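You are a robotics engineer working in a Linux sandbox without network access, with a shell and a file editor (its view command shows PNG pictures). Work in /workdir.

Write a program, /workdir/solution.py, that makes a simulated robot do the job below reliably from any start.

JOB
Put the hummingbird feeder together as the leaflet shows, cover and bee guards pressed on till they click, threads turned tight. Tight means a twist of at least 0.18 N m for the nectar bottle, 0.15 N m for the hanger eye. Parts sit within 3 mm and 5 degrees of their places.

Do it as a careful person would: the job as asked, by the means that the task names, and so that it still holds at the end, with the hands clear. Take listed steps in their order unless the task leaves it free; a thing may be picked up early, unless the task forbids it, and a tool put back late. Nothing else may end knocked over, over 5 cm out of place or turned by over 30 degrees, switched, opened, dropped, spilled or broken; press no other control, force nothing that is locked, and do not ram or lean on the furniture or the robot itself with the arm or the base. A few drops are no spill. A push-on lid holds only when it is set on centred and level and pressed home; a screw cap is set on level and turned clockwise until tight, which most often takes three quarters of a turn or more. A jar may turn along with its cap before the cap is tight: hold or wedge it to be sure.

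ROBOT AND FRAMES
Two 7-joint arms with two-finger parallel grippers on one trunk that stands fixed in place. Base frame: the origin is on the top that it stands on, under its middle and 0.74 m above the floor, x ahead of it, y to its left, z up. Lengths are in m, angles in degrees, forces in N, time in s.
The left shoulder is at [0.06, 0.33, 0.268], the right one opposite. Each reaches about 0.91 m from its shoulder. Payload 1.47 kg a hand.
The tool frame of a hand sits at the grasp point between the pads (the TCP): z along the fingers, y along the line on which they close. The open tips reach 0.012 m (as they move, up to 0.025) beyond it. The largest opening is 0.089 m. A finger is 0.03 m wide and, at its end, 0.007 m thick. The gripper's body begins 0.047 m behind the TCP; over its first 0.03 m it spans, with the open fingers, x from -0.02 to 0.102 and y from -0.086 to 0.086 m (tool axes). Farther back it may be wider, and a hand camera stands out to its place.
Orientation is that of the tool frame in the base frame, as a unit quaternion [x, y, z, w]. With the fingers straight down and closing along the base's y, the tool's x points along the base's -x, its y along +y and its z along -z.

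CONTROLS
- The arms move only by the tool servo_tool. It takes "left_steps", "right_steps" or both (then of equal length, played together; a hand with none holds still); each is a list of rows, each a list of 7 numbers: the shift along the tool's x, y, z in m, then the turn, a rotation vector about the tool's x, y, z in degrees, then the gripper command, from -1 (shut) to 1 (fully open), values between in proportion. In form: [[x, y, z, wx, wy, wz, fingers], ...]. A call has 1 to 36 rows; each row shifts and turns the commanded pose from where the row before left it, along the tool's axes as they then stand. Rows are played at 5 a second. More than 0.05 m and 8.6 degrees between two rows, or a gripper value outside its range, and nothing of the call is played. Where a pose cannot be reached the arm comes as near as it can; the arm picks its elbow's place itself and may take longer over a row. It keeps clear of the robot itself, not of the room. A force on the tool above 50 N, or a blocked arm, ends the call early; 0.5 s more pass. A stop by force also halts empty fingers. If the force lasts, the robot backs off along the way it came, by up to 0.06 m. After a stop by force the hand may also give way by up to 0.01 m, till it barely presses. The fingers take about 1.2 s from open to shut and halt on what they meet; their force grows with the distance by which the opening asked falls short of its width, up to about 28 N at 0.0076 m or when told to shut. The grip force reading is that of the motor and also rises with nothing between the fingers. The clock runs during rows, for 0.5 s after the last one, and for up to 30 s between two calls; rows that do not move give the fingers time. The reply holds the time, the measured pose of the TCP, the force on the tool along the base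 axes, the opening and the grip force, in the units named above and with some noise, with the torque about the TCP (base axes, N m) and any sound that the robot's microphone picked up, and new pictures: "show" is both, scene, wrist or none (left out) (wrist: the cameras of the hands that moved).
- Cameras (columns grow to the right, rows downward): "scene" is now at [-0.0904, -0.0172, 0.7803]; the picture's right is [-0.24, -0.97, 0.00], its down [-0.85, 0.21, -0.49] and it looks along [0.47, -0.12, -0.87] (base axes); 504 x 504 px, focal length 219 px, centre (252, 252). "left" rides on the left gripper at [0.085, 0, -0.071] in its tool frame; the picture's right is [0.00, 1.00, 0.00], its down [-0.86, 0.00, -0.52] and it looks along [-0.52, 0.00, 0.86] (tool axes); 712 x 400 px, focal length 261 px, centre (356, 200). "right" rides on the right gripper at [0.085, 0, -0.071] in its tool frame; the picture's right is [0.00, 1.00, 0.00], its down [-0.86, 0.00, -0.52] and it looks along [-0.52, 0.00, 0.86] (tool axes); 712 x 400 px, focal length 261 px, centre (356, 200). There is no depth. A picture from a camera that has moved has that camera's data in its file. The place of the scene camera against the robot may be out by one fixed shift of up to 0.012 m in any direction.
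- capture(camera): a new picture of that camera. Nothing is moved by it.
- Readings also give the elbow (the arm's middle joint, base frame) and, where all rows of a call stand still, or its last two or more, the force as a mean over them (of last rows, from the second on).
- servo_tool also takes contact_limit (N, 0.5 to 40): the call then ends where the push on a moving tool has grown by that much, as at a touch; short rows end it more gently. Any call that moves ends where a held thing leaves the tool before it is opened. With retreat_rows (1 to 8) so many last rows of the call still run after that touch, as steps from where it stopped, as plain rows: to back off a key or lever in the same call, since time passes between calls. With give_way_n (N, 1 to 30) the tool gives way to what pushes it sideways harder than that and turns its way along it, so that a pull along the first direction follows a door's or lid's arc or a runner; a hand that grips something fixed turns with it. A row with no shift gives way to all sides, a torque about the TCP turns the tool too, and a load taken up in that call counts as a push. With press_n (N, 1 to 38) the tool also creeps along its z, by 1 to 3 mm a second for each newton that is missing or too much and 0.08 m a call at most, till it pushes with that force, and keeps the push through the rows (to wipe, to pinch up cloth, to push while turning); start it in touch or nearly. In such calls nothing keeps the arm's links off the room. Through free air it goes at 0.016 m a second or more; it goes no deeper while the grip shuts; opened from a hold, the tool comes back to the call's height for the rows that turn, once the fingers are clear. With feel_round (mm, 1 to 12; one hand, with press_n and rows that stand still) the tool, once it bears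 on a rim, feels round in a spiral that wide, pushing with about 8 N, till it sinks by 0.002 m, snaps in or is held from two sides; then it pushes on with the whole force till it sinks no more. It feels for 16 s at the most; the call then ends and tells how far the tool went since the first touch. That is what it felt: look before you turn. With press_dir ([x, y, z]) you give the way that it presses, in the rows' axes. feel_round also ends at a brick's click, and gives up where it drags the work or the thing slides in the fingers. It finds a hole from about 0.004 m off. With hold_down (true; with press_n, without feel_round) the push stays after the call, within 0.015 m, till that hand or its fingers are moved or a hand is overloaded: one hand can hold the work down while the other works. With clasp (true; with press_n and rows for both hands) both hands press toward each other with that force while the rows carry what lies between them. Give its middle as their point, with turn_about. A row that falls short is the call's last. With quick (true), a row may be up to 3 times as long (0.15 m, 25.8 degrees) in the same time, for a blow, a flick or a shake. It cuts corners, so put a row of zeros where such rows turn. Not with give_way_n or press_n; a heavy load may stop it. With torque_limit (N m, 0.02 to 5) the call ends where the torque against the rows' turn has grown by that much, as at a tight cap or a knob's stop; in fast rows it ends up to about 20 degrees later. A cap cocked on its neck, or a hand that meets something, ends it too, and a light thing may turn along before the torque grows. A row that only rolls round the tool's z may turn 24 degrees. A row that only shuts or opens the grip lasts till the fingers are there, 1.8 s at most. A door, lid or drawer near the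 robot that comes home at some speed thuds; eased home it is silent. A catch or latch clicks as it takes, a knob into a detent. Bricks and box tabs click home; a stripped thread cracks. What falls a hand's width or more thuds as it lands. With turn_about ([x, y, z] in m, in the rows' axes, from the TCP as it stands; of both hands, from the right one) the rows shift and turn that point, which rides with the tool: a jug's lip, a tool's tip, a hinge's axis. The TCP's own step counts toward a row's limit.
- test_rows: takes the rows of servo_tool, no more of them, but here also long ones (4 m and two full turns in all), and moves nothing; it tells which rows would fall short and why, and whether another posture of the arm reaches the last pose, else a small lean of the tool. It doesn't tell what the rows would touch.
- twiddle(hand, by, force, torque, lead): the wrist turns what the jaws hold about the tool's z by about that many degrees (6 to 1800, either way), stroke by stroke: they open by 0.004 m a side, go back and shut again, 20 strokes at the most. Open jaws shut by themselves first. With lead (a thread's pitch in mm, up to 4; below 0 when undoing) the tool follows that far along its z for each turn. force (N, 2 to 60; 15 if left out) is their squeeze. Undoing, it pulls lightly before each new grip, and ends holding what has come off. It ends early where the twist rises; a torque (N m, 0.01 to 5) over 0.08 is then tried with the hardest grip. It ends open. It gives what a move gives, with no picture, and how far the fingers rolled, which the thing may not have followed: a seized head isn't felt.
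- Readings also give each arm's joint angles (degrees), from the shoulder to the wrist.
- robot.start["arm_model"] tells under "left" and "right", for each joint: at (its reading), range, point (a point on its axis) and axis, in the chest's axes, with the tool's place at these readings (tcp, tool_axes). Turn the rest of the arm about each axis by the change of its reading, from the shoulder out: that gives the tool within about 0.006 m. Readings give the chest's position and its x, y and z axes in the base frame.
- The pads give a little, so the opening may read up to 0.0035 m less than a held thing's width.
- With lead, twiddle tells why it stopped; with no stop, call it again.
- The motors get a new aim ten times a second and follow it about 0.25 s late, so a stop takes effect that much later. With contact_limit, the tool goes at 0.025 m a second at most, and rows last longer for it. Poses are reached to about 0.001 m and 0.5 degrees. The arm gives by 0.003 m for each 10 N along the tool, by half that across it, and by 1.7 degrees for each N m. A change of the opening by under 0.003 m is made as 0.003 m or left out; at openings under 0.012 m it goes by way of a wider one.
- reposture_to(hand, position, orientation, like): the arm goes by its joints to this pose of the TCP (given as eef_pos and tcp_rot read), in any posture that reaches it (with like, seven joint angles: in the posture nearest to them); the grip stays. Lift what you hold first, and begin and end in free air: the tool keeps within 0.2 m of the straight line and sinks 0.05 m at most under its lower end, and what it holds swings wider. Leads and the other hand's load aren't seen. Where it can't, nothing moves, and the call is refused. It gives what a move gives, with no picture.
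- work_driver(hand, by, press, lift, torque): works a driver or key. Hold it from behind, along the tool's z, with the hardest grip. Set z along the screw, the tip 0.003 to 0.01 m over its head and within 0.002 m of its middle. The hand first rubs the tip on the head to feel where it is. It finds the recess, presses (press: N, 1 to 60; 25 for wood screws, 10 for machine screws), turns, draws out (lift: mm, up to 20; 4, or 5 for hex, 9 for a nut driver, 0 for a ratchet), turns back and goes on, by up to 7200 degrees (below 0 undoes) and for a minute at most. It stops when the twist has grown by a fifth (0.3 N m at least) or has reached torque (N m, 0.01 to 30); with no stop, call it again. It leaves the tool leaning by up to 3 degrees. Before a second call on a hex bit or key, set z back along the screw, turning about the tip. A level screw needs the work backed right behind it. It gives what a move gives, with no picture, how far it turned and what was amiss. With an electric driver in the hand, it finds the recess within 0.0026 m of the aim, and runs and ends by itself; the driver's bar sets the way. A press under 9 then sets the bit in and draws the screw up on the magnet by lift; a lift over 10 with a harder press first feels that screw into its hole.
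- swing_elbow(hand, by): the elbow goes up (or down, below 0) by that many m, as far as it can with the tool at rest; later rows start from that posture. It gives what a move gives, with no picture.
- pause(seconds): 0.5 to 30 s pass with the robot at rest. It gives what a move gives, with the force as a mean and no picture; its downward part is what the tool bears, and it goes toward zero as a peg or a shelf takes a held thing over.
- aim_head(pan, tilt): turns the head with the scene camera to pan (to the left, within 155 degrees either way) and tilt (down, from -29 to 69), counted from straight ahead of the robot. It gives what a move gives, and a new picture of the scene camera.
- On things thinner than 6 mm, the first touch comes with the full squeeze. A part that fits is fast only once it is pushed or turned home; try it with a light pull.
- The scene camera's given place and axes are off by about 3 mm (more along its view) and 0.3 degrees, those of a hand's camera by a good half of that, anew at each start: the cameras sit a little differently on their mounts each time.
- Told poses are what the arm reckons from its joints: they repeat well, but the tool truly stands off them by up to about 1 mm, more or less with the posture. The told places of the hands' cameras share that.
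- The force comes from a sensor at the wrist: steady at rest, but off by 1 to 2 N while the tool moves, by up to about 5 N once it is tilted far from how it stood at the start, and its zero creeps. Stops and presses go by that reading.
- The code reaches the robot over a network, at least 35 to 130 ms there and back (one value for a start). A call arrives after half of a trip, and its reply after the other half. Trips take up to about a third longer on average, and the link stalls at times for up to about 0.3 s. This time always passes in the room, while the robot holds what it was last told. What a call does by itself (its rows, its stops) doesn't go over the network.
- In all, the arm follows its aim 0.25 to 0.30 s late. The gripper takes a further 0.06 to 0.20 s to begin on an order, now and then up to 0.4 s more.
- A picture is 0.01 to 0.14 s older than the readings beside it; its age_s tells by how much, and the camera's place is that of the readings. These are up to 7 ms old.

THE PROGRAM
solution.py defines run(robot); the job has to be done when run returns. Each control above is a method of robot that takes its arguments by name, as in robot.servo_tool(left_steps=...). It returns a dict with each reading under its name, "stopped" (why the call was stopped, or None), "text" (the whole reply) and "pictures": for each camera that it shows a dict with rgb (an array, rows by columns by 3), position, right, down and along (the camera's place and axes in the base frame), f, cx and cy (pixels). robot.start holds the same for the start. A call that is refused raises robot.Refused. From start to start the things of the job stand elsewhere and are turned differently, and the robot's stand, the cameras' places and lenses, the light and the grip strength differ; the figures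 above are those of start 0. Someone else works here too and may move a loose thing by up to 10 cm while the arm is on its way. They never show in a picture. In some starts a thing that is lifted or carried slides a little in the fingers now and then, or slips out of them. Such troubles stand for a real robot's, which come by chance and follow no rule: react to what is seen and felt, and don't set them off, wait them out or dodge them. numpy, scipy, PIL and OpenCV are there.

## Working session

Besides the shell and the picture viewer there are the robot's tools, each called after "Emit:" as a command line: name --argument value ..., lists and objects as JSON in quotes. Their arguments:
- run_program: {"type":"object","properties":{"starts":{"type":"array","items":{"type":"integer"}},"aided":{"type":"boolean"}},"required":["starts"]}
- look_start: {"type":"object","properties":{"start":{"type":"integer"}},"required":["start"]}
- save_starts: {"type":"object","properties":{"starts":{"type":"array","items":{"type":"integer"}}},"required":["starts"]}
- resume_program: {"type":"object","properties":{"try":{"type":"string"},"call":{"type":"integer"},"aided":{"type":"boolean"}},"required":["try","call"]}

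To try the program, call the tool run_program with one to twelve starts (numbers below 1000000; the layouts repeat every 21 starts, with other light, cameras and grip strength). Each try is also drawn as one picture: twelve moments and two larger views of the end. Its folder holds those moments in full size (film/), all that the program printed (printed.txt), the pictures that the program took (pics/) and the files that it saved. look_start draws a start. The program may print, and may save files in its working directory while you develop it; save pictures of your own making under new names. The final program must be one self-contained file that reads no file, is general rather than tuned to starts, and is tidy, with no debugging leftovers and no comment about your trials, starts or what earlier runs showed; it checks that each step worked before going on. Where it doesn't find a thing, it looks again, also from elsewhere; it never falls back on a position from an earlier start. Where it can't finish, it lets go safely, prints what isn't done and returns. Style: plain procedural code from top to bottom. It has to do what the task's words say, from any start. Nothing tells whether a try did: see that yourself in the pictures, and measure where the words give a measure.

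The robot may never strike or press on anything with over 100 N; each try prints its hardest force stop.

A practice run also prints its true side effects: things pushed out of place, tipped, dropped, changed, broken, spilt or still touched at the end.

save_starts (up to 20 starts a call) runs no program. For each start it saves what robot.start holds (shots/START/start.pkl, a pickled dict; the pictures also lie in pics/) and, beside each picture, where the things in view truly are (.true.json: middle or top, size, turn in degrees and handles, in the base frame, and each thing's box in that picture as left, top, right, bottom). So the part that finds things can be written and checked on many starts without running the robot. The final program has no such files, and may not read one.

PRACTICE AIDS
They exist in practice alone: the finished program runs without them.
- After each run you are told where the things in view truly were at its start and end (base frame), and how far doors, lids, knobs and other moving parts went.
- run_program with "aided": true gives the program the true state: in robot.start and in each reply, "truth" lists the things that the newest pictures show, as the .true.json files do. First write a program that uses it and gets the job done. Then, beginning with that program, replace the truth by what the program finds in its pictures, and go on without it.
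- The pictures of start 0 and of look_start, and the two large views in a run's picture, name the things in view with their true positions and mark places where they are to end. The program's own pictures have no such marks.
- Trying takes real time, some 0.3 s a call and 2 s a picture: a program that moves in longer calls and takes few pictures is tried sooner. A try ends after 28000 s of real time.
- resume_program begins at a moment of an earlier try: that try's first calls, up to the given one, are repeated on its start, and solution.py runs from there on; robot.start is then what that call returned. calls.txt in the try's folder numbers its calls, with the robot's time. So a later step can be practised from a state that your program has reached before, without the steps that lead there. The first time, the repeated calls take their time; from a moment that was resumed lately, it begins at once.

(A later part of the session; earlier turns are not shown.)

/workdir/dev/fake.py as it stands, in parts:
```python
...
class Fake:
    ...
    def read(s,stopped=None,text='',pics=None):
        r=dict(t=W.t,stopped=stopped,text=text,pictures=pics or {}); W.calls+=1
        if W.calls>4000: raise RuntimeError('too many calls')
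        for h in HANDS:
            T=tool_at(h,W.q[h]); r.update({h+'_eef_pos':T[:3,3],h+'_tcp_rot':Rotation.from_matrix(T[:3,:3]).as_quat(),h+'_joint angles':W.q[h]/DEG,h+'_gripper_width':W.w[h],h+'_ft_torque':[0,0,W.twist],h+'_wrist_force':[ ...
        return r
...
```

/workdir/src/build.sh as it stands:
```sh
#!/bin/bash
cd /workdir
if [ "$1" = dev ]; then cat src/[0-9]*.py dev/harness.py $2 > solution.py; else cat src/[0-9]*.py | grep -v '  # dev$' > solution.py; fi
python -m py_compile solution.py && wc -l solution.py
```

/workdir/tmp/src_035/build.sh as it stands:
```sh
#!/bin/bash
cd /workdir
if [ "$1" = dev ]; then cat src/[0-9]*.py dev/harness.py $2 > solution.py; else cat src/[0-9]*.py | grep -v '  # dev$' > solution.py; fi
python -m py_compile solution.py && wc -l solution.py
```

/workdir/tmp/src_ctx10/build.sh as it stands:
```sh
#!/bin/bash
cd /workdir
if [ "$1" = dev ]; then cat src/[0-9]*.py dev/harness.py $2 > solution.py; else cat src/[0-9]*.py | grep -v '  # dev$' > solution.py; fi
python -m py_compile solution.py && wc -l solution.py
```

```bash
cd /workdir; src/build.sh; awk 'length>120' solution.py; python -m pyflakes solution.py 2>&1 | head; grep -n 'S\.log\|S\.check\|truth\|pickle\|open(' solution.py | head; sed -n 1,330p solution.py
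```

```text
2365 solution.py
python3.13: No module named pyflakes
"""Assembles the hummingbird feeder: ring, cover, flowers, bee guards, bottle, ant moat, hanger eye.

Lengths are in metres and angles in radians unless a name or a comment says otherwise. A pose is a 4 x 4 matrix
in the base frame. A part's own frame sits in the middle of its underside, with z up its axis.
"""
from itertools import product
from types import SimpleNamespace

import cv2
import numpy as np
from scipy import ndimage
from scipy.optimize import least_squares
from scipy.spatial.transform import Rotation

HANDS = ('left', 'right')
CAMERAS = HANDS + ('scene',)
OTHER = {'left': 'right', 'right': 'left'}
MM = 0.001
DEG = np.pi / 180
UP = np.array([0., 0, 1])
FIFTH = 72 * DEG

S = SimpleNamespace()


class Setback(Exception):
    """An attempt went wrong and has to be begun again."""


class Blocked(Setback):
    """An arm did not get to where it was to go."""


# ---------------------------------------------------------------- poses

def turn_about_axis(axis, angle):
    """Rotation matrices about a coordinate axis (0, 1, 2) for an angle or an array of angles."""
    angle = np.asarray(angle, float)
    i, j = (axis + 1) % 3, (axis + 2) % 3
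    R = np.zeros(angle.shape + (3, 3))
    R[..., axis, axis] = 1
    R[..., i, i] = R[..., j, j] = np.cos(angle)
    R[..., j, i] = np.sin(angle)
    R[..., i, j] = -R[..., j, i]
    return R


def pose(position, axes=np.eye(3)):
    T = np.eye(4)
    T[:3, :3], T[:3, 3] = axes, position
    return T


def upright(position, yaw=0.0):
    return pose(position, turn_about_axis(2, yaw))


def shifted(T, by):
    return pose(T[:3, 3] + by, T[:3, :3])


def carried(T, points):
    """Points given in the frame T, in the frame that T is given in."""
    return np.asarray(points) @ T[:3, :3].T + T[:3, 3]


def heading(yaw):
    return np.stack([np.cos(yaw), np.sin(yaw), np.zeros_like(yaw)], -1)


def yaw_of(vector):
    return np.arctan2(vector[1], vector[0])


def wrapped(angle, period=2 * np.pi):
    return (angle + period / 2) % period - period / 2


def flat_distance(a, b):
    return np.linalg.norm((np.asarray(a) - b)[..., :2], axis=-1)


def tool_axes(yaw, lean=0.0):
    """Fingers down with the camera side toward yaw; a positive lean raises the camera side."""
    return turn_about_axis(2, yaw) @ turn_about_axis(1, -lean) @ np.diag([1., -1, -1])


def circle(radius, z=0.0, n=24):
    return radius * heading(np.arange(n) * 2 * np.pi / n) + z * UP


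# ---------------------------------------------------------------- the arms

SHOULDER = {'left': np.array([0.06, 0.33, 0.268]), 'right': np.array([0.06, -0.33, 0.268])}
JOINT_SIGN = {'left': np.array([-1, 1, -1, 1, -1, 1, -1.]), 'right': np.ones(7)}
JOINT_MIN = np.radians([-175, -116, -175, -3, -175, -95, -175])
JOINT_MAX = np.radians([175, 118, 175, 181, 175, 178, 175])
JOINT_AXIS = [2, 1, 2, 1, 2, 1, 2]
JOINT_STEP = np.array([[0, 0, 0], [0, 0, 0], [0, 0, 0], [0.0525, 0, 0.293], [-0.0775, 0, 0.3425], [0, 0, 0],
                       [-0.076, 0, 0.097]])
FLANGE_TO_TCP = 0.1498
TOOL_FLIP = np.diag([-1., -1, 1])
WIDE_OPEN = 0.0888


def link_frames(hand, q):
    """Origins (n, 8, 3) and axes (n, 8, 3, 3) of the seven links and the tool, for postures q (n, 7)."""
    q = np.atleast_2d(q) * JOINT_SIGN[hand]
    P, R = np.zeros((len(q), 8, 3)), np.zeros((len(q), 8, 3, 3))
    p, r = SHOULDER[hand], np.eye(3)
    for j in range(7):
        p = p + r @ JOINT_STEP[j]
        r = r @ turn_about_axis(JOINT_AXIS[j], q[:, j])
        P[:, j], R[:, j] = p, r
    P[:, 7], R[:, 7] = p + r[:, :, 2] * FLANGE_TO_TCP, r @ TOOL_FLIP
    return P, R


def tool_at(hand, q):
    P, R = link_frames(hand, q)
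    return pose(P[0, 7], R[0, 7])


def postures_for(hand, T):
    """The postures that put the tool at T, sampled along the last joint."""
    q7 = np.radians(np.arange(-174, 174.1, 1.5))
    R6 = T[:3, :3] @ TOOL_FLIP @ turn_about_axis(2, -q7)
    wrist = T[:3, 3] - T[:3, 2] * FLANGE_TO_TCP - R6 @ JOINT_STEP[6] - SHOULDER[hand]
    upper, fore = JOINT_STEP[3], JOINT_STEP[4]
    a, b = np.linalg.norm(upper), np.linalg.norm(fore)
    cosine = ((wrist ** 2).sum(axis=1) - a * a - b * b) / (2 * a * b)
    ok = np.abs(cosine) < 1
    q7, R6, wrist = q7[ok], R6[ok], wrist[ok]
    q4 = np.arccos(cosine[ok]) + np.arctan2(upper[0], upper[2]) - np.arctan2(fore[0], fore[2])
    R4 = turn_about_axis(1, q4)
    w5 = np.einsum('nji,j->ni', R4, upper) + fore
    w6 = np.einsum('nji,nj->ni', R6, wrist)
    sine = -w6[:, 1] / w5[:, 0]
    ok = np.abs(sine) < 1
    found = []
    for q5 in (np.arcsin(sine[ok]), np.pi - np.arcsin(sine[ok])):
        q6 = np.arctan2(w5[ok, 0] * np.cos(q5), w5[ok, 2]) - np.arctan2(w6[ok, 0], w6[ok, 2])
        R3 = R6[ok] @ (R4[ok] @ turn_about_axis(2, q5) @ turn_about_axis(1, q6)).transpose(0, 2, 1)
        for s in (1, -1):
            q2 = s * np.arccos(np.clip(R3[:, 2, 2], -1, 1))
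            q1 = np.arctan2(s * R3[:, 1, 2], s * R3[:, 0, 2])
            q3 = np.arctan2(s * R3[:, 2, 1], -s * R3[:, 2, 0])
            found.append(np.column_stack([q1, q2, q3, q4[ok], q5, q6, q7[ok]]))
    q = (np.vstack(found) * JOINT_SIGN[hand] - JOINT_MIN) % (2 * np.pi) + JOINT_MIN
    return q[(q < JOINT_MAX).all(axis=1)]


def steered(hand, q, T):
    """The postures that the least joint motion takes postures q (n, 7) to with the tool at T; 99 where it fails."""
    for left in (3, 2, 1, 0):
        P, R = link_frames(hand, q)
        error = np.hstack([(T[:3, 3] - P[:, 7]) / 0.3, np.cross(R[:, 7], T[:3, :3], axisa=1, axisb=0).sum(axis=1) / 2])
        missed = np.abs(error).max(axis=1) > (0.001 if left else 0.01)
        if not left or not missed.any():
            return np.where(missed[:, None], 99, q)
        axes = R[:, np.arange(7), :, JOINT_AXIS].transpose(1, 0, 2) * JOINT_SIGN[hand][:, None]
        J = np.concatenate([np.cross(axes, P[:, 7:] - P[:, :7]) / 0.3, axes], axis=2)
        q = q + (J @ np.linalg.solve(J.transpose(0, 2, 1) @ J + 0.001 * np.eye(6), error[..., None]))[..., 0]


def tip_reach(opening):
    """How far the fingertips stand beyond the TCP."""
    return np.sqrt(0.055 ** 2 - (opening - 0.0178) ** 2 / 4) - 0.030


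def chain(*knots):
    """Spheres (x, y, z, radius) strung along a line through such knots, which are given in mm."""
    knots = np.array(knots, float)
    parts = [knots[:1]]
    for a, b in zip(knots, knots[1:]):
        n = int(np.ceil(np.linalg.norm(b[:3] - a[:3]) / min(a[3], b[3])))
        parts.append(np.linspace(a, b, n + 1)[1:])
    return np.vstack(parts) * MM


LINK_SPHERES = [
    chain((0, 0, -75, 52), (0, -25, 0, 54), (0, 30, 0, 54)),
    chain((0, 78, -5, 48), (0, 72, 100, 48), (0, 0, 110, 52), (0, 0, 190, 50)),
    chain((5, 5, 235, 50), (52, 25, 293, 50), (52, -30, 293, 50)),
    chain((0, -65, 0, 46), (-70, -60, 60, 44), (-77, -15, 95, 50), (-77, 0, 170, 46)),
    chain((0, 0, -130, 46), (0, 0, -100, 46), (0, -45, -60, 40), (0, -45, 0, 42)),
    chain((0, 15, 0, 46), (-76, 0, -5, 46), (-76, 0, 70, 42)),
]
HAND_SPHERES = np.vstack([chain((0, 0, -135, 40), (0, -22, -104, 38), (0, 22, -104, 38)),
                          chain((0, -40, -68, 23), (0, 40, -68, 23)), chain((0, -32, -163, 26), (0, 32, -163, 26)),
                          chain((-45, -6, -93, 13), (-45, 6, -93, 13), (-45, 6, -108, 13), (-45, -6, -108, 13)),
                          chain((40, 0, -110, 14), (68, 0, -90, 14)), chain((83, 0, -76, 26))])
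FIXED_SPHERES = np.vstack(
    [chain((0, 0, 15, 48), (0, 0, 70, 42), (-5, 0, 125, 22), (-150, 0, 740, 20)), chain((-130, 0, 820, 70)),
     chain((30, 0, 90, 28), (-65, 0, 80, 32))]
    + [chain((60, y, -12, 66), (60, y, 50, 52), (60, y, 140, 52), (60, y, 268, 66)) for y in (330, -330)]
    + [chain((-15, y, 30, 28)) for y in (330, -330)])


def finger_spheres(opening):
    """Spheres round both fingers and their links, in the tool's frame."""
    tip, half = tip_reach(opening) / MM, opening / 2 / MM
    one = [(x, half + 3.5, tip - back, 5) for x in (-11, 0, 11) for back in (4, 13)]
    one += [(x, half + 5, tip - 25, 8) for x in (-8, 8)]
    one += [(0, half + 10, tip - 42, 17), (0, 0.75 * half + 30, tip - 68, 22)]
    return np.vstack([one, np.array(one) * [1, -1, 1, 1]]) * MM


def arm_spheres(hand, q, tool_spheres):
    """Centres (n, m, 3), radii (m) and link numbers (m) of an arm's spheres and of those that ride on its tool."""
    P, R = link_frames(hand, q)
    mirror = [1, JOINT_SIGN[hand][0], 1, 1]
    groups = [(j, spheres * mirror) for j, spheres in enumerate(LINK_SPHERES)] + [(7, tool_spheres)]
    centres = [P[:, j, None] + spheres[:, :3] @ R[:, j].transpose(0, 2, 1) for j, spheres in groups]
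    return (np.concatenate(centres, axis=1), np.concatenate([spheres[:, 3] for _, spheres in groups]),
            np.concatenate([np.full(len(spheres), j) for j, spheres in groups]))


def standing_spheres(hand, q):
    centres, radii, _ = arm_spheres(hand, q, np.vstack([HAND_SPHERES, finger_spheres(WIDE_OPEN)]))
    return np.column_stack([centres[0], radii])


def joints(hand):
    return np.radians(S.reading[hand + '_joint angles'])


def tool(hand):
    return pose(S.reading[hand + '_eef_pos'], Rotation.from_quat(S.reading[hand + '_tcp_rot']).as_matrix())


def opening(hand):
    return S.reading[hand + '_gripper_width']


# ---------------------------------------------------------------- the parts

def solid(*profile):
    """Points round a convex solid of revolution, from (radius, height) pairs in mm."""
    return np.vstack([circle(r, z, 48) for r, z in profile]) * MM


EYE_LOOP = np.vstack([circle(14.5, 0, 24), circle(13, 2, 24), circle(13, -2, 24)])[:, [0, 2, 1]] * MM + 39.5 * MM * UP
RING_HOLE = [solid((61, 6))]
ROUND_STUD = [solid((7, 135), (7, 155))]
SOLIDS = {
    'basin': [solid((67, 0), (67, 8.5)), solid((60, 8.5), (60, 32.5), (58.5, 34))],
    'ring': [solid((90.5, 0), (90.5, 8))],
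    'cover': [solid((65, 0), (65, 13), (63, 15)), solid((24.6, 15), (24.6, 36))],
    'flower': [solid((14.5, 5), (14.5, 8))],
    'guard': [solid((8, 0), (8, 11), (5.5, 14))],
    'bottle': [solid((18.5, 0), (18.5, 27)), solid((18.5, 27), (26, 43), (26, 83), (26, 127), (19, 135))],
    'moat': [solid((27, 0), (27, 14))],
    'eye': [solid((11, 0), (11, 25.5), (9.5, 27)), EYE_LOOP],
}
ORDER = ['ring', 'cover'] + ['flower'] * 5 + ['guard'] * 5 + ['bottle', 'moat', 'eye']
COLOUR = {'basin': 'red', 'ring': 'green', 'cover': 'red', 'flower': 'white', 'guard': 'yellow', 'bottle': 'red',
          'moat': 'green', 'eye': 'yellow'}
RADIUS = {kind: np.linalg.norm(np.vstack(s)[:, :2], axis=1).max() for kind, s in SOLIDS.items()}
HEIGHT = {kind: np.vstack(s)[:, 2].max() for kind, s in SOLIDS.items()}
LYING_HEIGHT = {'bottle': 26 * MM, 'eye': 11 * MM, 'guard': 8 * MM, 'flower': 14 * MM}
PORT_CIRCLE = 46 * MM
LEAFLET = np.array([0.21, 0.0965, 0.265])
LEAFLET_RIDGE = 0.056


def lying(kind, middle, direction):
    """The pose of a part on its side, with its axis toward the direction and its x axis level."""
    along = heading(direction)
    position = np.r_[middle[:2], LYING_HEIGHT[kind]] - along * HEIGHT[kind] / 2
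    return pose(position, np.column_stack([np.cross(UP, along), UP, along]))


def resting(kind, spot, yaw, way_up):
    """The pose of a part on the table: upright (1), on its side (0) or on its head (-1)."""
    flip = pose(HEIGHT[kind] * UP, np.diag([1., -1, -1])) if way_up < 0 else np.eye(4)
    return upright(spot * [1, 1, 0], yaw) @ flip if way_up else lying(kind, spot, yaw)


def stance(T):
    """1 for a part that stands upright, 0 for one on its side, -1 for one that stands on its head."""
    return round(T[2, 2])


def middle_of(kind, T):
    return carried(T, HEIGHT[kind] / 2 * UP)


def leaflet_faces(T):
    """The faces of the leaflet's wedge as rows (nx, ny, nz, d), with n . p + d below zero inside."""
    length, depth, height = LEAFLET
    faces = [(1, 0, 0, -length), (-1, 0, 0, -length), (0, 0, 1, -height), (0, 1, 0, -depth), (0, -1, 0, -depth),
             (0, -height, depth + LEAFLET_RIDGE, -height * depth), (0, height, depth - LEAFLET_RIDGE, -height * depth)]
    faces = np.array(faces) / np.linalg.norm(np.array(faces)[:, :3], axis=1)[:, None]
    return faces @ np.linalg.inv(T)


def inside_table(points):
    """How far points lie inside the table's nearest edge."""
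    return (S.table[:, 2] - np.asarray(points)[..., :2] @ S.table[:, :2].T).min(axis=-1)


# ---------------------------------------------------------------- pictures

CAMERA_MOUNT = pose([0.085, 0, -0.071], np.array([[0, 1, 0], [-0.85627, 0, -0.51653], [-0.51653, 0, 0.85627]]).T)
MASK_STEP = 4


def project(view, points):
    d = (np.asarray(points) - view.pose[:3, 3]) @ view.pose[:3, :3]
    return view.centre + view.f * d[..., :2] / np.maximum(d[..., 2:], 1e-3)


def rays(view, pixels):
    """Unit vectors through pixels (column, row)."""
    d = (pixels - view.centre) / view.f @ view.pose[:3, :2].T + view.pose[:3, 2]
    return d / np.linalg.norm(d, axis=-1, keepdims=True)


def on_level(view, pixels, z):
    """Where the rays through pixels come down to the height z."""
    d = rays(view, np.asarray(pixels, float))
    return view.pose[:3, 3] + d * (z - view.pose[2, 3]) / np.minimum(d[..., 2:], -1e-3)


def sample(image, pixels, outside=None):
    """An image's values at a two-dimensional array of pixels; beyond its border, outside or else the border's."""
    pixels = np.clip(pixels, -9, 9999).astype(np.float32)
    border = cv2.BORDER_REPLICATE if outside is None else cv2.BORDER_CONSTANT
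    return cv2.remap(image.astype(np.float32, copy=False), pixels, None, cv2.INTER_LINEAR, borderMode=border,
```

```bash
cd /workdir; python - <<'E'
import ast,re,collections
s=open('solution.py').read()
t=ast.parse(s)
names=collections.Counter(n.id for n in ast.walk(t) if isinstance(n,ast.Name) and isinstance(n.ctx,ast.Load))
defs=[]
for n in t.body:
    if isinstance(n,(ast.FunctionDef,ast.ClassDef)): defs.append(n.name)
    elif isinstance(n,ast.Assign):
        for x in ast.walk(n.targets[0]):
            if isinstance(x,ast.Name): defs.append(x.id)
    elif isinstance(n,(ast.Import,ast.ImportFrom)):
        defs+= [a.asname or a.name for a in n.names]
print('unused top',[d for d in defs if not names[d]])
print('dups',[d for d,c in collections.Counter(defs).items() if c>1])
import builtins
for f in ast.walk(t):
    if isinstance(f,ast.FunctionDef):
        st={n.id for n in ast.walk(f) if isinstance(n,ast.Name) and isinstance(n.ctx,ast.Store)}|{a.arg for a in f.args.args}
        ld={n.id for n in ast.walk(f) if isinstance(n,ast.Name) and isinstance(n.ctx,ast.Load)}
        u=st-ld-{'_'}
        if u: print(f.name,'unused local',u)
for f in t.body:
    if isinstance(f,ast.FunctionDef):
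        st={n.id for n in ast.walk(f) if isinstance(n,ast.Name) and isinstance(n.ctx,ast.Store)}|{n.arg for n in ast.walk(f) if isinstance(n,ast.arg)}|{n.name for n in ast.walk(f) if isinstance(n,(ast.FunctionDef,ast.ExceptHandler))}
        ld={n.id for n in ast.walk(f) if isinstance(n,ast.Name) and isinstance(n.ctx,ast.Load)}
        u=ld-st-set(defs)-set(dir(builtins))
        if u: print(f.name,'undefined',u)
ld=collections.Counter(n.attr for n in ast.walk(t) if isinstance(n,ast.Attribute) and isinstance(n.value,ast.Name) and n.value.id=='S' and isinstance(n.ctx,ast.Load))
print(sorted(ld))
print(re.findall(r'\n\n\n\n',s).__len__())
print([l for l in s.split('\n') if '#' in l and not l.startswith('# ---')])
E
cp solution.py tmp/final_b.py; rm -rf tmp/src_ctx13; cp -r src tmp/src_ctx13
```

```text
unused top []
dups []
['aim', 'cells', 'clicks', 'dead_ends', 'falls', 'faults', 'feeder_yaw', 'fingers', 'goal', 'held', 'last_hand', 'leaflet', 'mount', 'mounted', 'mountings', 'random', 'reading', 'robot', 'seen', 'setbacks', 'shifts', 'site', 'table', 'table_colour', 'things', 'upright']
0
["# An edge of a held part that the hand's camera sees well: its upper side (-1) or both its sides (0).", '# Opening to approach with, width when held, height of the fingertips and of the middle of the grip, all in mm.', "# Height above the table of a part's underside where it first meets the feeder, and where it ends."]
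```

Emit:
run_program --starts '[199,200,201,202,203,204,205,206,207,208,209,210]'

```text
start 199: the program ran to its end; ended at 1010 s after 650 calls; force stops 0; side effects: none; picture: runs/055_start199/film.png
truly, at the start (base frame, m): feeder basin middle [0.309, 0.127, 0.017], turned 174.0 degrees; perch ring middle [0.519, 0.132, 0.006], turned -178.0 degrees; feeder flower middle [0.598, 0.267, 0.004], turned 131.0 degrees; feeder flower middle [0.786, 0.217, 0.004], turned 38.0 degrees; feeder flower middle [0.426, 0.348, 0.004], turned 28.0 degrees; feeder flower middle [0.36, 0.247, 0.004], turned 88.0 degrees; feeder flower middle [0.758, 0.285, 0.004], turned 8.0 degrees; ant moat middle [0.669, 0.072, 0.007], turned -91.0 degrees; feeder cover middle [-0.11, 0.262, 0.018], turned -48.0 degrees; bee guard middle [0.278, 0.368, 0.007], turned 83.0 degrees; bee guard middle [0.267, 0.266, 0.007], turned -120.0 degrees; nectar bottle middle [-0.177, 0.059, 0.026], turned 90.0 degrees; hanger eye middle [0.151, 0.19, 0.011], turned -64.0 degrees; leaflet middle [0.497, -0.129, 0.133], turned 176.0 degrees
truly, at the end (base frame, m): feeder basin middle [0.303, 0.124, 0.017], turned 150.0 degrees; perch ring middle [0.303, 0.124, 0.014], turned 150.0 degrees; feeder flower middle [0.28, 0.084, 0.042], turned 114.0 degrees; feeder flower middle [0.258, 0.133, 0.042], turned -103.0 degrees; feeder flower middle [0.299, 0.169, 0.042], turned 42.0 degrees; feeder flower middle [0.334, 0.09, 0.042], turned -30.0 degrees; feeder flower middle [0.345, 0.143, 0.042], turned -174.0 degrees; ant moat middle [0.303, 0.123, 0.18], turned -157.0 degrees; feeder cover middle [0.303, 0.124, 0.041], turned -138.0 degrees; bee guard middle [0.258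, 0.133, 0.053], turned -49.0 degrees; bee guard middle [0.298, 0.17, 0.053], turned 149.0 degrees; bee guard middle [0.345, 0.143, 0.053], turned -133.0 degrees; bee guard middle [0.334, 0.09, 0.053], turned -132.0 degrees; bee guard middle [0.28, 0.084, 0.053], turned 94.0 degrees; nectar bottle middle [0.303, 0.124, 0.113], turned 169.0 degrees; hanger eye middle [0.303, 0.124, 0.204], turned -151.0 degrees
Setback: the grip on the eye is 0 mm wide.
Setback: the left arm did not get through.
The feeder is assembled.

start 200: the program ran to its end; ended at 896 s after 603 calls; force stops 0; side effects: none; picture: runs/055_start200/film.png
truly, at the start (base frame, m): feeder basin middle [0.476, -0.186, 0.017], turned -19.0 degrees; perch ring middle [0.277, -0.114, 0.006], turned 5.0 degrees; feeder flower middle [0.309, -0.32, 0.004], turned 78.0 degrees; feeder flower middle [0.359, -0.38, 0.004], turned -50.0 degrees; feeder flower middle [0.448, -0.34, 0.004], turned -39.0 degrees; feeder flower middle [0.44, -0.062, 0.004], turned -50.0 degrees; feeder flower middle [0.205, -0.253, 0.004], turned 83.0 degrees; ant moat middle [0.078, -0.192, 0.007], turned -2.0 degrees; feeder cover middle [0.698, -0.036, 0.018], turned 99.0 degrees; bee guard middle [0.714, -0.241, 0.007], turned 80.0 degrees; bee guard middle [0.545, -0.362, 0.007], turned 94.0 degrees; bee guard middle [0.574, -0.064, 0.007], turned -162.0 degrees; bee guard middle [0.746, -0.143, 0.007], turned 91.0 degrees; bee guard middle [0.497, -0.343, 0.007], turned -31.0 degrees; nectar bottle middle [0.871, -0.058, 0.026], turned 78.0 degrees; hanger eye middle [0.619, -0.294, 0.011], turned -24.0 degrees
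truly, at the end (base frame, m): feeder basin middle [0.473, -0.186, 0.017], turned -23.0 degrees; perch ring middle [0.474, -0.186, 0.014], turned -21.0 degrees; feeder flower middle [0.438, -0.156, 0.042], turned 157.0 degrees; feeder flower middle [0.49, -0.143, 0.042], turned -58.0 degrees; feeder flower middle [0.434, -0.211, 0.042], turned 14.0 degrees; feeder flower middle [0.519, -0.189, 0.042], turned -129.0 degrees; feeder flower middle [0.484, -0.231, 0.042], turned -56.0 degrees; ant moat middle [0.473, -0.186, 0.18], turned -31.0 degrees; feeder cover middle [0.473, -0.186, 0.041], turned 122.0 degrees; bee guard middle [0.49, -0.144, 0.053], turned 140.0 degrees; bee guard middle [0.485, -0.231, 0.053], turned 65.0 degrees; bee guard middle [0.438, -0.157, 0.053], turned -177.0 degrees; bee guard middle [0.434, -0.211, 0.053], turned 51.0 degrees; bee guard middle [0.519, -0.189, 0.053], turned -12.0 degrees; nectar bottle middle [0.473, -0.186, 0.113], turned 93.0 degrees; hanger eye middle [0.473, -0.186, 0.204], turned 78.0 degrees
Setback: the flower slipped.
Setback: the eye slipped.
The feeder is assembled.

start 201: the program ran to its end; ended at 1049 s after 708 calls; force stops 0; side effects: none; picture: runs/055_start201/film.png
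truly, at the start (base frame, m): feeder basin middle [0.217, 0.192, 0.017], turned 179.0 degrees; perch ring middle [0.238, -0.035, 0.006], turned 179.0 degrees; feeder flower middle [0.399, -0.023, 0.004], turned 11.0 degrees; feeder flower middle [0.031, -0.147, 0.004], turned 162.0 degrees; feeder flower middle [0.206, -0.217, 0.004], turned 83.0 degrees; feeder flower middle [0.379, 0.079, 0.004], turned -122.0 degrees; feeder flower middle [0.089, 0.17, 0.004], turned 13.0 degrees; ant moat middle [0.345, -0.295, 0.007], turned 48.0 degrees; feeder cover middle [0.241, 0.373, 0.018], turned 66.0 degrees; bee guard middle [0.403, 0.15, 0.007], turned 158.0 degrees; bee guard middle [0.079, 0.427, 0.007], turned -40.0 degrees; bee guard middle [0.147, 0.555, 0.007], turned -58.0 degrees; bee guard middle [0.125, 0.616, 0.007], turned 47.0 degrees; bee guard middle [0.369, 0.452, 0.007], turned -119.0 degrees; nectar bottle middle [0.28, 0.525, 0.026], turned -163.0 degrees; hanger eye middle [0.397, 0.278, 0.011], turned -68.0 degrees
truly, at the end (base frame, m): feeder basin middle [0.214, 0.194, 0.017], turned 129.0 degrees; perch ring middle [0.213, 0.194, 0.014], turned -19.0 degrees; feeder flower middle [0.259, 0.192, 0.042], turned 16.0 degrees; feeder flower middle [0.229, 0.237, 0.042], turned 16.0 degrees; feeder flower middle [0.176, 0.168, 0.042], turned -55.0 degrees; feeder flower middle [0.227, 0.15, 0.042], turned 160.0 degrees; feeder flower middle [0.177, 0.222, 0.042], turned -56.0 degrees; ant moat middle [0.213, 0.194, 0.18], turned -33.0 degrees; feeder cover middle [0.214, 0.194, 0.041], turned 125.0 degrees; bee guard middle [0.176, 0.168, 0.053], turned 132.0 degrees; bee guard middle [0.26, 0.193, 0.053], turned 163.0 degrees; bee guard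 middle [0.229, 0.237, 0.053], turned -50.0 degrees; bee guard middle [0.227, 0.15, 0.053], turned 22.0 degrees; nectar bottle middle [0.214, 0.194, 0.113], turned -64.0 degrees; hanger eye middle [0.214, 0.194, 0.204], turned 1.0 degrees
The feeder is assembled.

start 202: the program ran to its end; ended at 920 s after 616 calls; force stops 0; side effects: none; picture: runs/055_start202/film.png
truly, at the start (base frame, m): feeder basin middle [0.394, -0.079, 0.017], turned -135.0 degrees; perch ring middle [0.522, -0.23, 0.006], turned -147.0 degrees; feeder flower middle [0.529, 0.039, 0.004], turned -86.0 degrees; feeder flower middle [0.702, -0.335, 0.004], turned -5.0 degrees; feeder flower middle [0.479, -0.018, 0.004], turned -27.0 degrees; feeder flower middle [0.731, -0.234, 0.004], turned 82.0 degrees; feeder flower middle [0.375, 0.118, 0.004], turned -131.0 degrees; ant moat middle [0.57, -0.421, 0.007], turned -160.0 degrees; feeder cover middle [0.128, -0.186, 0.018], turned 169.0 degrees; bee guard middle [0.318, 0.166, 0.007], turned -126.0 degrees; bee guard middle [0.444, 0.139, 0.007], turned 140.0 degrees; bee guard middle [0.003, 0.179, 0.007], turned -3.0 degrees; nectar bottle middle [0.252, 0.011, 0.026], turned -12.0 degrees; hanger eye middle [0.093, 0.05, 0.011], turned -27.0 degrees; leaflet middle [0.379, -0.514, 0.133], turned 139.0 degrees
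truly, at the end (base frame, m): feeder basin middle [0.391, -0.076, 0.017], turned -168.0 degrees; perch ring middle [0.391, -0.076, 0.014], turned 165.0 degrees; feeder flower middle [0.429, -0.101, 0.042], turned -160.0 degrees; feeder flower middle [0.345, -0.078, 0.042], turned 56.0 degrees; feeder flower middle [0.379, -0.12, 0.042], turned -159.0 degrees; feeder flower middle [0.374, -0.033, 0.042], turned -159.0 degrees; feeder flower middle [0.427, -0.047, 0.042], turned 129.0 degrees; ant moat middle [0.391, -0.076, 0.18], turned -128.0 degrees; feeder cover middle [0.391, -0.076, 0.041], turned 165.0 degrees; bee guard middle [0.427, -0.047, 0.053], turned 130.0 degrees; bee guard middle [0.345, -0.078, 0.053], turned -1.0 degrees; bee guard middle [0.379, -0.12, 0.053], turned 70.0 degrees; bee guard middle [0.374, -0.033, 0.053], turned -47.0 degrees; nectar bottle middle [0.391, -0.076, 0.113], turned 84.0 degrees; hanger eye middle [0.391, -0.076, 0.204], turned -54.0 degrees
Setback: the fingers came down on something at the ring.
Setback: the flower needs another grip.
The feeder is assembled.

start 203: the program ran to its end; ended at 894 s after 596 calls; force stops 0; side effects: none; picture: runs/055_start203/film.png
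truly, at the start (base frame, m): feeder basin middle [0.403, -0.203, 0.017], turned -141.0 degrees; perch ring middle [0.569, -0.3, 0.006], turned -44.0 degrees; feeder flower middle [0.63, -0.475, 0.004], turned -162.0 degrees; feeder flower middle [0.598, -0.121, 0.004], turned 19.0 degrees; feeder flower middle [0.461, -0.075, 0.004], turned -94.0 degrees; feeder flower middle [0.671, -0.416, 0.004], turned 112.0 degrees; feeder flower middle [0.707, -0.344, 0.004], turned -99.0 degrees; ant moat middle [0.685, -0.165, 0.007], turned 50.0 degrees; feeder cover middle [0.248, -0.124, 0.018], turned -139.0 degrees; bee guard middle [0.514, -0.163, 0.007], turned -121.0 degrees; bee guard middle [0.381, 0.192, 0.007], turned 22.0 degrees; bee guard middle [0.656, -0.064, 0.007], turned -48.0 degrees; bee guard middle [0.299, 0.121, 0.007], turned -140.0 degrees; nectar bottle middle [0.171, 0.057, 0.026], turned 115.0 degrees; hanger eye middle [0.493, 0.064, 0.011], turned 23.0 degrees; leaflet middle [0.389, -0.526, 0.133], turned 135.0 degrees
truly, at the end (base frame, m): feeder basin middle [0.404, -0.21, 0.017], turned 148.0 degrees; perch ring middle [0.405, -0.209, 0.014], turned -89.0 degrees; feeder flower middle [0.45, -0.209, 0.042], turned 163.0 degrees; feeder flower middle [0.368, -0.237, 0.042], turned 19.0 degrees; feeder flower middle [0.367, -0.183, 0.042], turned 163.0 degrees; feeder flower middle [0.418, -0.166, 0.042], turned 91.0 degrees; feeder flower middle [0.419, -0.253, 0.042], turned -125.0 degrees; ant moat middle [0.404, -0.211, 0.18], turned 10.0 degrees; feeder cover middle [0.404, -0.21, 0.041], turned 127.0 degrees; bee guard middle [0.366, -0.184, 0.053], turned -168.0 degrees; bee guard middle [0.45, -0.209, 0.053], turned -5.0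 degrees; bee guard middle [0.417, -0.166, 0.053], turned -132.0 degrees; bee guard middle [0.367, -0.238, 0.053], turned -83.0 degrees; bee guard middle [0.419, -0.253, 0.053], turned 53.0 degrees; nectar bottle middle [0.404, -0.21, 0.113], turned -22.0 degrees; hanger eye middle [0.404, -0.21, 0.204], turned 66.0 degrees
Setback: the grip on the flower is 0 mm wide.
The feeder is assembled.

start 204: the program ran to its end; ended at 928 s after 618 calls; force stops 0; side effects: none; picture: runs/055_start204/film.png
truly, at the start (base frame, m): feeder basin middle [0.309, -0.188, 0.017], turned 44.0 degrees; perch ring middle [0.46, -0.339, 0.006], turned 135.0 degrees; feeder flower middle [0.454, -0.154, 0.004], turned 102.0 degrees; feeder flower middle [0.678, -0.368, 0.004], turned 78.0 degrees; feeder flower middle [0.562, -0.166, 0.004], turned -44.0 degrees; feeder flower middle [0.714, -0.246, 0.004], turned -44.0 degrees; feeder flower middle [0.651, -0.295, 0.004], turned -120.0 degrees; ant moat middle [0.528, -0.502, 0.007], turned -22.0 degrees; feeder cover middle [0.12, -0.09, 0.018], turned -45.0 degrees; bee guard middle [0.432, -0.198, 0.007], turned 119.0 degrees; bee guard middle [0.515, -0.067, 0.007], turned 169.0 degrees; bee guard middle [0.435, -0.053, 0.007], turned 55.0 degrees; bee guard middle [0.381, 0.048, 0.007], turned -153.0 degrees; nectar bottle middle [0.139, 0.132, 0.026], turned -38.0 degrees; hanger eye middle [0.325, -0.008, 0.011], turned -139.0 degrees; leaflet middle [0.318, -0.589, 0.133], turned 116.0 degrees
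truly, at the end (base frame, m): feeder basin middle [0.308, -0.185, 0.017], turned 23.0 degrees; perch ring middle [0.309, -0.184, 0.014], turned 56.0 degrees; feeder flower middle [0.274, -0.215, 0.042], turned 94.0 degrees; feeder flower middle [0.354, -0.182, 0.042], turned 94.0 degrees; feeder flower middle [0.269, -0.161, 0.042], turned -122.0 degrees; feeder flower middle [0.326, -0.228, 0.042], turned -122.0 degrees; feeder flower middle [0.319, -0.141, 0.042], turned -122.0 degrees; ant moat middle [0.308, -0.186, 0.18], turned -40.0 degrees; feeder cover middle [0.308, -0.185, 0.041], turned -85.0 degrees; bee guard middle [0.326, -0.228, 0.053], turned 64.0 degrees; bee guard middle [0.319, -0.141, 0.053], turned 102.0 degrees; bee guard middle [0.354, -0.181, 0.053], turned 27.0 degrees; bee guard middle [0.269, -0.162, 0.053], turned 23.0 degrees; bee guard middle [0.274, -0.216, 0.053], turned 114.0 degrees; nectar bottle middle [0.308, -0.185, 0.113], turned 35.0 degrees; hanger eye middle [0.308, -0.185, 0.204], turned 70.0 degrees
The feeder is assembled.

start 205: the program ran to its end; ended at 1118 s after 745 calls; force stops 0; side effects: none; picture: runs/055_start205/film.png
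truly, at the start (base frame, m): feeder basin middle [0.2, -0.152, 0.017], turned 101.0 degrees; perch ring middle [0.108, -0.496, 0.006], turned 6.0 degrees; feeder flower middle [0.274, -0.661, 0.004], turned -10.0 degrees; feeder flower middle [0.087, -0.218, 0.004], turned 158.0 degrees; feeder flower middle [0.131, -0.658, 0.004], turned -166.0 degrees; feeder flower middle [0.333, -0.475, 0.004], turned -115.0 degrees; feeder flower middle [0.186, -0.275, 0.004], turned -31.0 degrees; ant moat middle [0.269, -0.359, 0.007], turned 48.0 degrees; feeder cover middle [0.173, 0.045, 0.018], turned 171.0 degrees; bee guard middle [0.357, -0.191, 0.007], turned -2.0 degrees; bee guard middle [0.337, 0.016, 0.007], turned 79.0 degrees; nectar bottle middle [0.187, 0.21, 0.026], turned -24.0 degrees; hanger eye middle [0.051, 0.157, 0.011], turned -54.0 degrees
truly, at the end (base frame, m): feeder basin middle [0.2, -0.151, 0.017], turned 73.0 degrees; perch ring middle [0.2, -0.151, 0.014], turned 170.0 degrees; feeder flower middle [0.192, -0.197, 0.042], turned -10.0 degrees; feeder flower middle [0.155, -0.157, 0.042], turned 135.0 degrees; feeder flower middle [0.18, -0.11, 0.042], turned -154.0 degrees; feeder flower middle [0.233, -0.12, 0.042], turned -83.0 degrees; ant moat middle [0.2, -0.15, 0.18], turned 156.0 degrees; feeder cover middle [0.2, -0.151, 0.041], turned 26.0 degrees; bee guard middle [0.233, -0.119, 0.053], turned -53.0 degrees; bee guard middle [0.154, -0.157, 0.053], turned -139.0 degrees; bee guard middle [0.18, -0.11, 0.053], turned 50.0 degrees; bee guard middle [0.192, -0.196, 0.053], turned 111.0 degrees; nectar bottle middle [0.2, -0.151, 0.113], turned 103.0 degrees; hanger eye middle [0.2, -0.151, 0.204], turned -49.0 degrees
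Setback: the flower slipped.
Setback: the moat slid in the fingers.
Setback: the grip on the eye is 28 mm wide.
The feeder is assembled.

start 206: the program ran to its end; ended at 900 s after 600 calls; force stops 0; side effects: none; picture: runs/055_start206/film.png
truly, at the start (base frame, m): feeder basin middle [0.381, -0.12, 0.017], turned 110.0 degrees; perch ring middle [0.578, -0.295, 0.006], turned 33.0 degrees; feeder flower middle [0.814, -0.269, 0.004], turned -10.0 degrees; feeder flower middle [0.626, -0.101, 0.004], turned -136.0 degrees; feeder flower middle [0.452, 0.031, 0.004], turned 153.0 degrees; feeder flower middle [0.557, -0.087, 0.004], turned 90.0 degrees; feeder flower middle [0.476, 0.097, 0.004], turned -123.0 degrees; ant moat middle [0.647, -0.477, 0.007], turned -60.0 degrees; feeder cover middle [0.171, -0.002, 0.018], turned -140.0 degrees; bee guard middle [0.503, -0.02, 0.007], turned 28.0 degrees; bee guard middle [0.427, 0.137, 0.007], turned 175.0 degrees; bee guard middle [0.399, 0.045, 0.007], turned -13.0 degrees; nectar bottle middle [0.03, 0.156, 0.026], turned 26.0 degrees; hanger eye middle [0.338, 0.047, 0.011], turned 155.0 degrees; leaflet middle [0.327, -0.462, 0.133], turned 131.0 degrees
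truly, at the end (base frame, m): feeder basin middle [0.381, -0.123, 0.017], turned 100.0 degrees; perch ring middle [0.381, -0.124, 0.014], turned 19.0 degrees; feeder flower middle [0.368, -0.167, 0.042], turned -17.0 degrees; feeder flower middle [0.366, -0.08, 0.042], turned -89.0 degrees; feeder flower middle [0.418, -0.149, 0.042], turned 127.0 degrees; feeder flower middle [0.417, -0.096, 0.042], turned 55.0 degrees; feeder flower middle [0.334, -0.124, 0.042], turned -89.0 degrees; ant moat middle [0.381, -0.123, 0.18], turned -67.0 degrees; feeder cover middle [0.381, -0.123, 0.041], turned 164.0 degrees; bee guard middle [0.417, -0.095, 0.053], turned 164.0 degrees; bee guard middle [0.365, -0.08, 0.053], turned 7.0 degrees; bee guard middle [0.335, -0.124, 0.053], turned 166.0 degrees; bee guard middle [0.419, -0.149, 0.053], turned -12.0 degrees; nectar bottle middle [0.381, -0.123, 0.113], turned -56.0 degrees; hanger eye middle [0.381, -0.123, 0.204], turned -91.0 degrees; leaflet middle [0.327, -0.462, 0.133], turned 131.0 degrees
The feeder is assembled.

start 207: the program ran to its end; ended at 898 s after 596 calls; force stops 0; side effects: none; picture: runs/055_start207/film.png
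truly, at the start (base frame, m): feeder basin middle [0.392, -0.111, 0.017], turned -134.0 degrees; perch ring middle [0.504, -0.274, 0.006], turned -146.0 degrees; feeder flower middle [0.619, -0.408, 0.004], turned -133.0 degrees; feeder flower middle [0.663, -0.316, 0.004], turned 23.0 degrees; feeder flower middle [0.633, -0.159, 0.004], turned 64.0 degrees; feeder flower middle [0.524, -0.061, 0.004], turned -42.0 degrees; feeder flower middle [0.684, -0.242, 0.004], turned 18.0 degrees; ant moat middle [0.774, -0.264, 0.007], turned 32.0 degrees; feeder cover middle [0.283, 0.027, 0.018], turned 38.0 degrees; bee guard middle [0.338, 0.179, 0.007], turned -70.0 degrees; bee guard middle [0.444, 0.038, 0.007], turned 4.0 degrees; bee guard middle [0.482, -0.011, 0.007], turned 164.0 degrees; nectar bottle middle [0.183, 0.28, 0.026], turned 65.0 degrees; hanger eye middle [0.375, 0.227, 0.011], turned 167.0 degrees; leaflet middle [0.321, -0.519, 0.133], turned 150.0 degrees
truly, at the end (base frame, m): feeder basin middle [0.403, -0.115, 0.017], turned -154.0 degrees; perch ring middle [0.403, -0.115, 0.014], turned -159.0 degrees; feeder flower middle [0.42, -0.158, 0.042], turned -50.0 degrees; feeder flower middle [0.414, -0.07, 0.042], turned 94.0 degrees; feeder flower middle [0.364, -0.091, 0.042], turned 22.0 degrees; feeder flower middle [0.449, -0.112, 0.042], turned -49.0 degrees; feeder flower middle [0.368, -0.145, 0.042], turned 22.0 degrees; ant moat middle [0.403, -0.114, 0.18], turned -55.0 degrees; feeder cover middle [0.403, -0.115, 0.041], turned -13.0 degrees; bee guard middle [0.363, -0.091, 0.053], turned -150.0 degrees; bee guard middle [0.449, -0.111, 0.053], turned -53.0 degrees; bee guard middle [0.413, -0.07, 0.053], turned -49.0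 degrees; bee guard middle [0.42, -0.157, 0.053], turned -14.0 degrees; nectar bottle middle [0.403, -0.115, 0.113], turned 102.0 degrees; hanger eye middle [0.403, -0.115, 0.204], turned -99.0 degrees
The feeder is assembled.

start 208: the program ran to its end; ended at 818 s after 577 calls; force stops 0; side effects: none; picture: runs/055_start208/film.png
truly, at the start (base frame, m): feeder basin middle [0.381, -0.106, 0.017], turned 132.0 degrees; perch ring middle [0.493, -0.278, 0.006], turned -133.0 degrees; feeder flower middle [0.742, -0.266, 0.004], turned -148.0 degrees; feeder flower middle [0.571, -0.122, 0.004], turned 108.0 degrees; feeder flower middle [0.533, -0.052, 0.004], turned 4.0 degrees; feeder flower middle [0.722, -0.346, 0.004], turned 62.0 degrees; feeder flower middle [0.645, -0.204, 0.004], turned 9.0 degrees; ant moat middle [0.594, -0.389, 0.007], turned 125.0 degrees; feeder cover middle [0.261, 0.032, 0.018], turned 53.0 degrees; bee guard middle [0.405, 0.145, 0.007], turned -86.0 degrees; bee guard middle [0.384, 0.193, 0.007], turned -53.0 degrees; bee guard middle [0.463, -0.016, 0.007], turned 46.0 degrees; bee guard middle [0.432, 0.06, 0.007], turned 33.0 degrees; nectar bottle middle [0.23, 0.269, 0.026], turned 106.0 degrees; hanger eye middle [0.107, 0.14, 0.011], turned 68.0 degrees; leaflet middle [0.401, -0.498, 0.133], turned 133.0 degrees
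truly, at the end (base frame, m): feeder basin middle [0.386, -0.11, 0.017], turned 76.0 degrees; perch ring middle [0.386, -0.111, 0.014], turned 142.0 degrees; feeder flower middle [0.357, -0.146, 0.042], turned -111.0 degrees; feeder flower middle [0.411, -0.149, 0.042], turned 105.0 degrees; feeder flower middle [0.389, -0.064, 0.042], turned -39.0 degrees; feeder flower middle [0.431, -0.099, 0.042], turned 32.0 degrees; feeder flower middle [0.344, -0.094, 0.042], turned 33.0 degrees; ant moat middle [0.387, -0.11, 0.18], turned -178.0 degrees; feeder cover middle [0.386, -0.11, 0.041], turned -3.0 degrees; bee guard middle [0.358, -0.146, 0.053], turned 180.0 degrees; bee guard middle [0.389, -0.064, 0.053], turned 17.0 degrees; bee guard middle [0.412, -0.149, 0.053], turned -98.0 degrees; bee guard middle [0.431, -0.098, 0.053], turned 15.0 degrees; bee guard middle [0.343, -0.094, 0.053], turned -72.0 degrees; nectar bottle middle [0.386, -0.11, 0.113], turned 87.0 degrees; hanger eye middle [0.386, -0.11, 0.204], turned -101.0 degrees
The feeder is assembled.

start 209: the program ran to its end; ended at 898 s after 619 calls; force stops 0; side effects: none; picture: runs/055_start209/film.png
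truly, at the start (base frame, m): feeder basin middle [0.322, -0.166, 0.017], turned -48.0 degrees; perch ring middle [0.466, -0.308, 0.006], turned 148.0 degrees; feeder flower middle [0.67, -0.275, 0.004], turned 170.0 degrees; feeder flower middle [0.598, -0.396, 0.004], turned 79.0 degrees; feeder flower middle [0.735, -0.353, 0.004], turned -130.0 degrees; feeder flower middle [0.618, -0.124, 0.004], turned 94.0 degrees; feeder flower middle [0.47, -0.05, 0.004], turned 57.0 degrees; ant moat middle [0.556, -0.492, 0.007], turned 179.0 degrees; feeder cover middle [0.122, -0.128, 0.018], turned 41.0 degrees; bee guard middle [0.335, 0.013, 0.007], turned -71.0 degrees; bee guard middle [0.474, -0.11, 0.007], turned -115.0 degrees; bee guard middle [0.095, 0.223, 0.007], turned 95.0 degrees; bee guard middle [0.433, -0.085, 0.007], turned 37.0 degrees; bee guard middle [-0.048, 0.138, 0.007], turned -149.0 degrees; nectar bottle middle [0.243, -0.003, 0.026], turned -44.0 degrees; hanger eye middle [0.149, 0.096, 0.011], turned 91.0 degrees
truly, at the end (base frame, m): feeder basin middle [0.318, -0.164, 0.017], turned -70.0 degrees; perch ring middle [0.318, -0.164, 0.014], turned 80.0 degrees; feeder flower middle [0.349, -0.198, 0.042], turned 115.0 degrees; feeder flower middle [0.296, -0.205, 0.042], turned 43.0 degrees; feeder flower middle [0.273, -0.156, 0.042], turned -101.0 degrees; feeder flower middle [0.359, -0.145, 0.042], turned 43.0 degrees; feeder flower middle [0.312, -0.119, 0.042], turned 115.0 degrees; ant moat middle [0.318, -0.165, 0.18], turned -171.0 degrees; feeder cover middle [0.318, -0.164, 0.041], turned 8.0 degrees; bee guard middle [0.359, -0.144, 0.053], turned -81.0 degrees; bee guard middle [0.312, -0.119, 0.053], turned -149.0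 degrees; bee guard middle [0.272, -0.156, 0.053], turned 109.0 degrees; bee guard middle [0.349, -0.198, 0.053], turned -23.0 degrees; nectar bottle middle [0.318, -0.164, 0.113], turned 99.0 degrees; hanger eye middle [0.318, -0.164, 0.204], turned 57.0 degrees
The feeder is assembled.

start 210: the program ran to its end; ended at 986 s after 672 calls; force stops 0; side effects: none; picture: runs/055_start210/film.png
truly, at the start (base frame, m): feeder basin middle [0.509, -0.17, 0.017], turned 33.0 degrees; perch ring middle [0.288, -0.11, 0.006], turned -87.0 degrees; feeder flower middle [0.156, -0.229, 0.004], turned 169.0 degrees; feeder flower middle [0.265, -0.376, 0.004], turned 72.0 degrees; feeder flower middle [0.361, -0.286, 0.004], turned 151.0 degrees; feeder flower middle [0.265, -0.281, 0.004], turned 80.0 degrees; feeder flower middle [0.552, -0.028, 0.004], turned 5.0 degrees; ant moat middle [0.039, -0.171, 0.007], turned -146.0 degrees; feeder cover middle [0.768, -0.244, 0.018], turned 148.0 degrees; bee guard middle [0.422, -0.308, 0.007], turned 10.0 degrees; bee guard middle [0.505, -0.011, 0.007], turned 177.0 degrees; bee guard middle [0.927, -0.304, 0.007], turned -139.0 degrees; bee guard middle [0.647, -0.177, 0.007], turned 167.0 degrees; bee guard middle [0.522, -0.333, 0.007], turned -23.0 degrees; nectar bottle middle [0.655, 0.048, 0.026], turned -119.0 degrees; hanger eye middle [0.781, -0.028, 0.011], turned -66.0 degrees
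truly, at the end (base frame, m): feeder basin middle [0.504, -0.174, 0.017], turned -1.0 degrees; perch ring middle [0.504, -0.173, 0.014], turned -124.0 degrees; feeder flower middle [0.488, -0.13, 0.042], turned -160.0 degrees; feeder flower middle [0.491, -0.218, 0.042], turned 128.0 degrees; feeder flower middle [0.54, -0.145, 0.042], turned 57.0 degrees; feeder flower middle [0.458, -0.176, 0.042], turned 128.0 degrees; feeder flower middle [0.542, -0.199, 0.042], turned -16.0 degrees; ant moat middle [0.504, -0.174, 0.18], turned -63.0 degrees; feeder cover middle [0.504, -0.174, 0.041], turned 164.0 degrees; bee guard middle [0.488, -0.131, 0.053], turned 13.0 degrees; bee guard middle [0.492, -0.218, 0.053], turned 57.0 degrees; bee guard middle [0.542, -0.199, 0.053], turned -17.0 degrees; bee guard middle [0.458, -0.176, 0.053], turned 133.0 degrees; bee guard middle [0.54, -0.145, 0.053], turned -55.0 degrees; nectar bottle middle [0.504, -0.174, 0.113], turned 110.0 degrees; hanger eye middle [0.504, -0.174, 0.204], turned -122.0 degrees
Setback: the left arm did not get through.
Setback: the grip on the guard is 0 mm wide.
The feeder is assembled.
```

```bash
cd /workdir; ls runs/055_start202 runs/055_start202/film; ls runs/055_start202/pics | tail -12; ls runs/055_start202/pics | wc -l; tail -22 runs/055_start202/calls.txt | cut -c1-260; cmp solution.py tmp/final_b.py && echo same
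```

```text
runs/055_start202:
calls.txt
film
film.png
pics
printed.txt
solution.py

runs/055_start202/film:
00_0s.png
01_20s.png
02_64s.png
03_104s.png
04_149s.png
05_212s.png
06_327s.png
07_451s.png
08_557s.png
09_652s.png
10_805s.png
11_920s.png
548_right.json
548_right.png
565_right.json
565_right.png
578_right.json
578_right.png
588_right.json
588_right.png
598_right.json
598_right.png
668_right.json
668_right.png
144
595 893.4 s servo_tool
596 894.8 s servo_tool
597 896.4 s servo_tool
598 898.0 s servo_tool
599 898.8 s servo_tool
600 900.4 s servo_tool
601 901.6 s servo_tool
602 903.0 s servo_tool
603 904.4 s servo_tool
604 905.8 s servo_tool
605 907.2 s servo_tool
606 908.6 s servo_tool
607 910.0 s servo_tool
608 911.5 s servo_tool
609 912.9 s servo_tool
610 914.3 s servo_tool
611 915.7 s servo_tool
612 916.9 s servo_tool
613 917.7 s servo_tool
614 917.7 s capture
615 918.8 s servo_tool
616 919.8 s servo_tool
same
```

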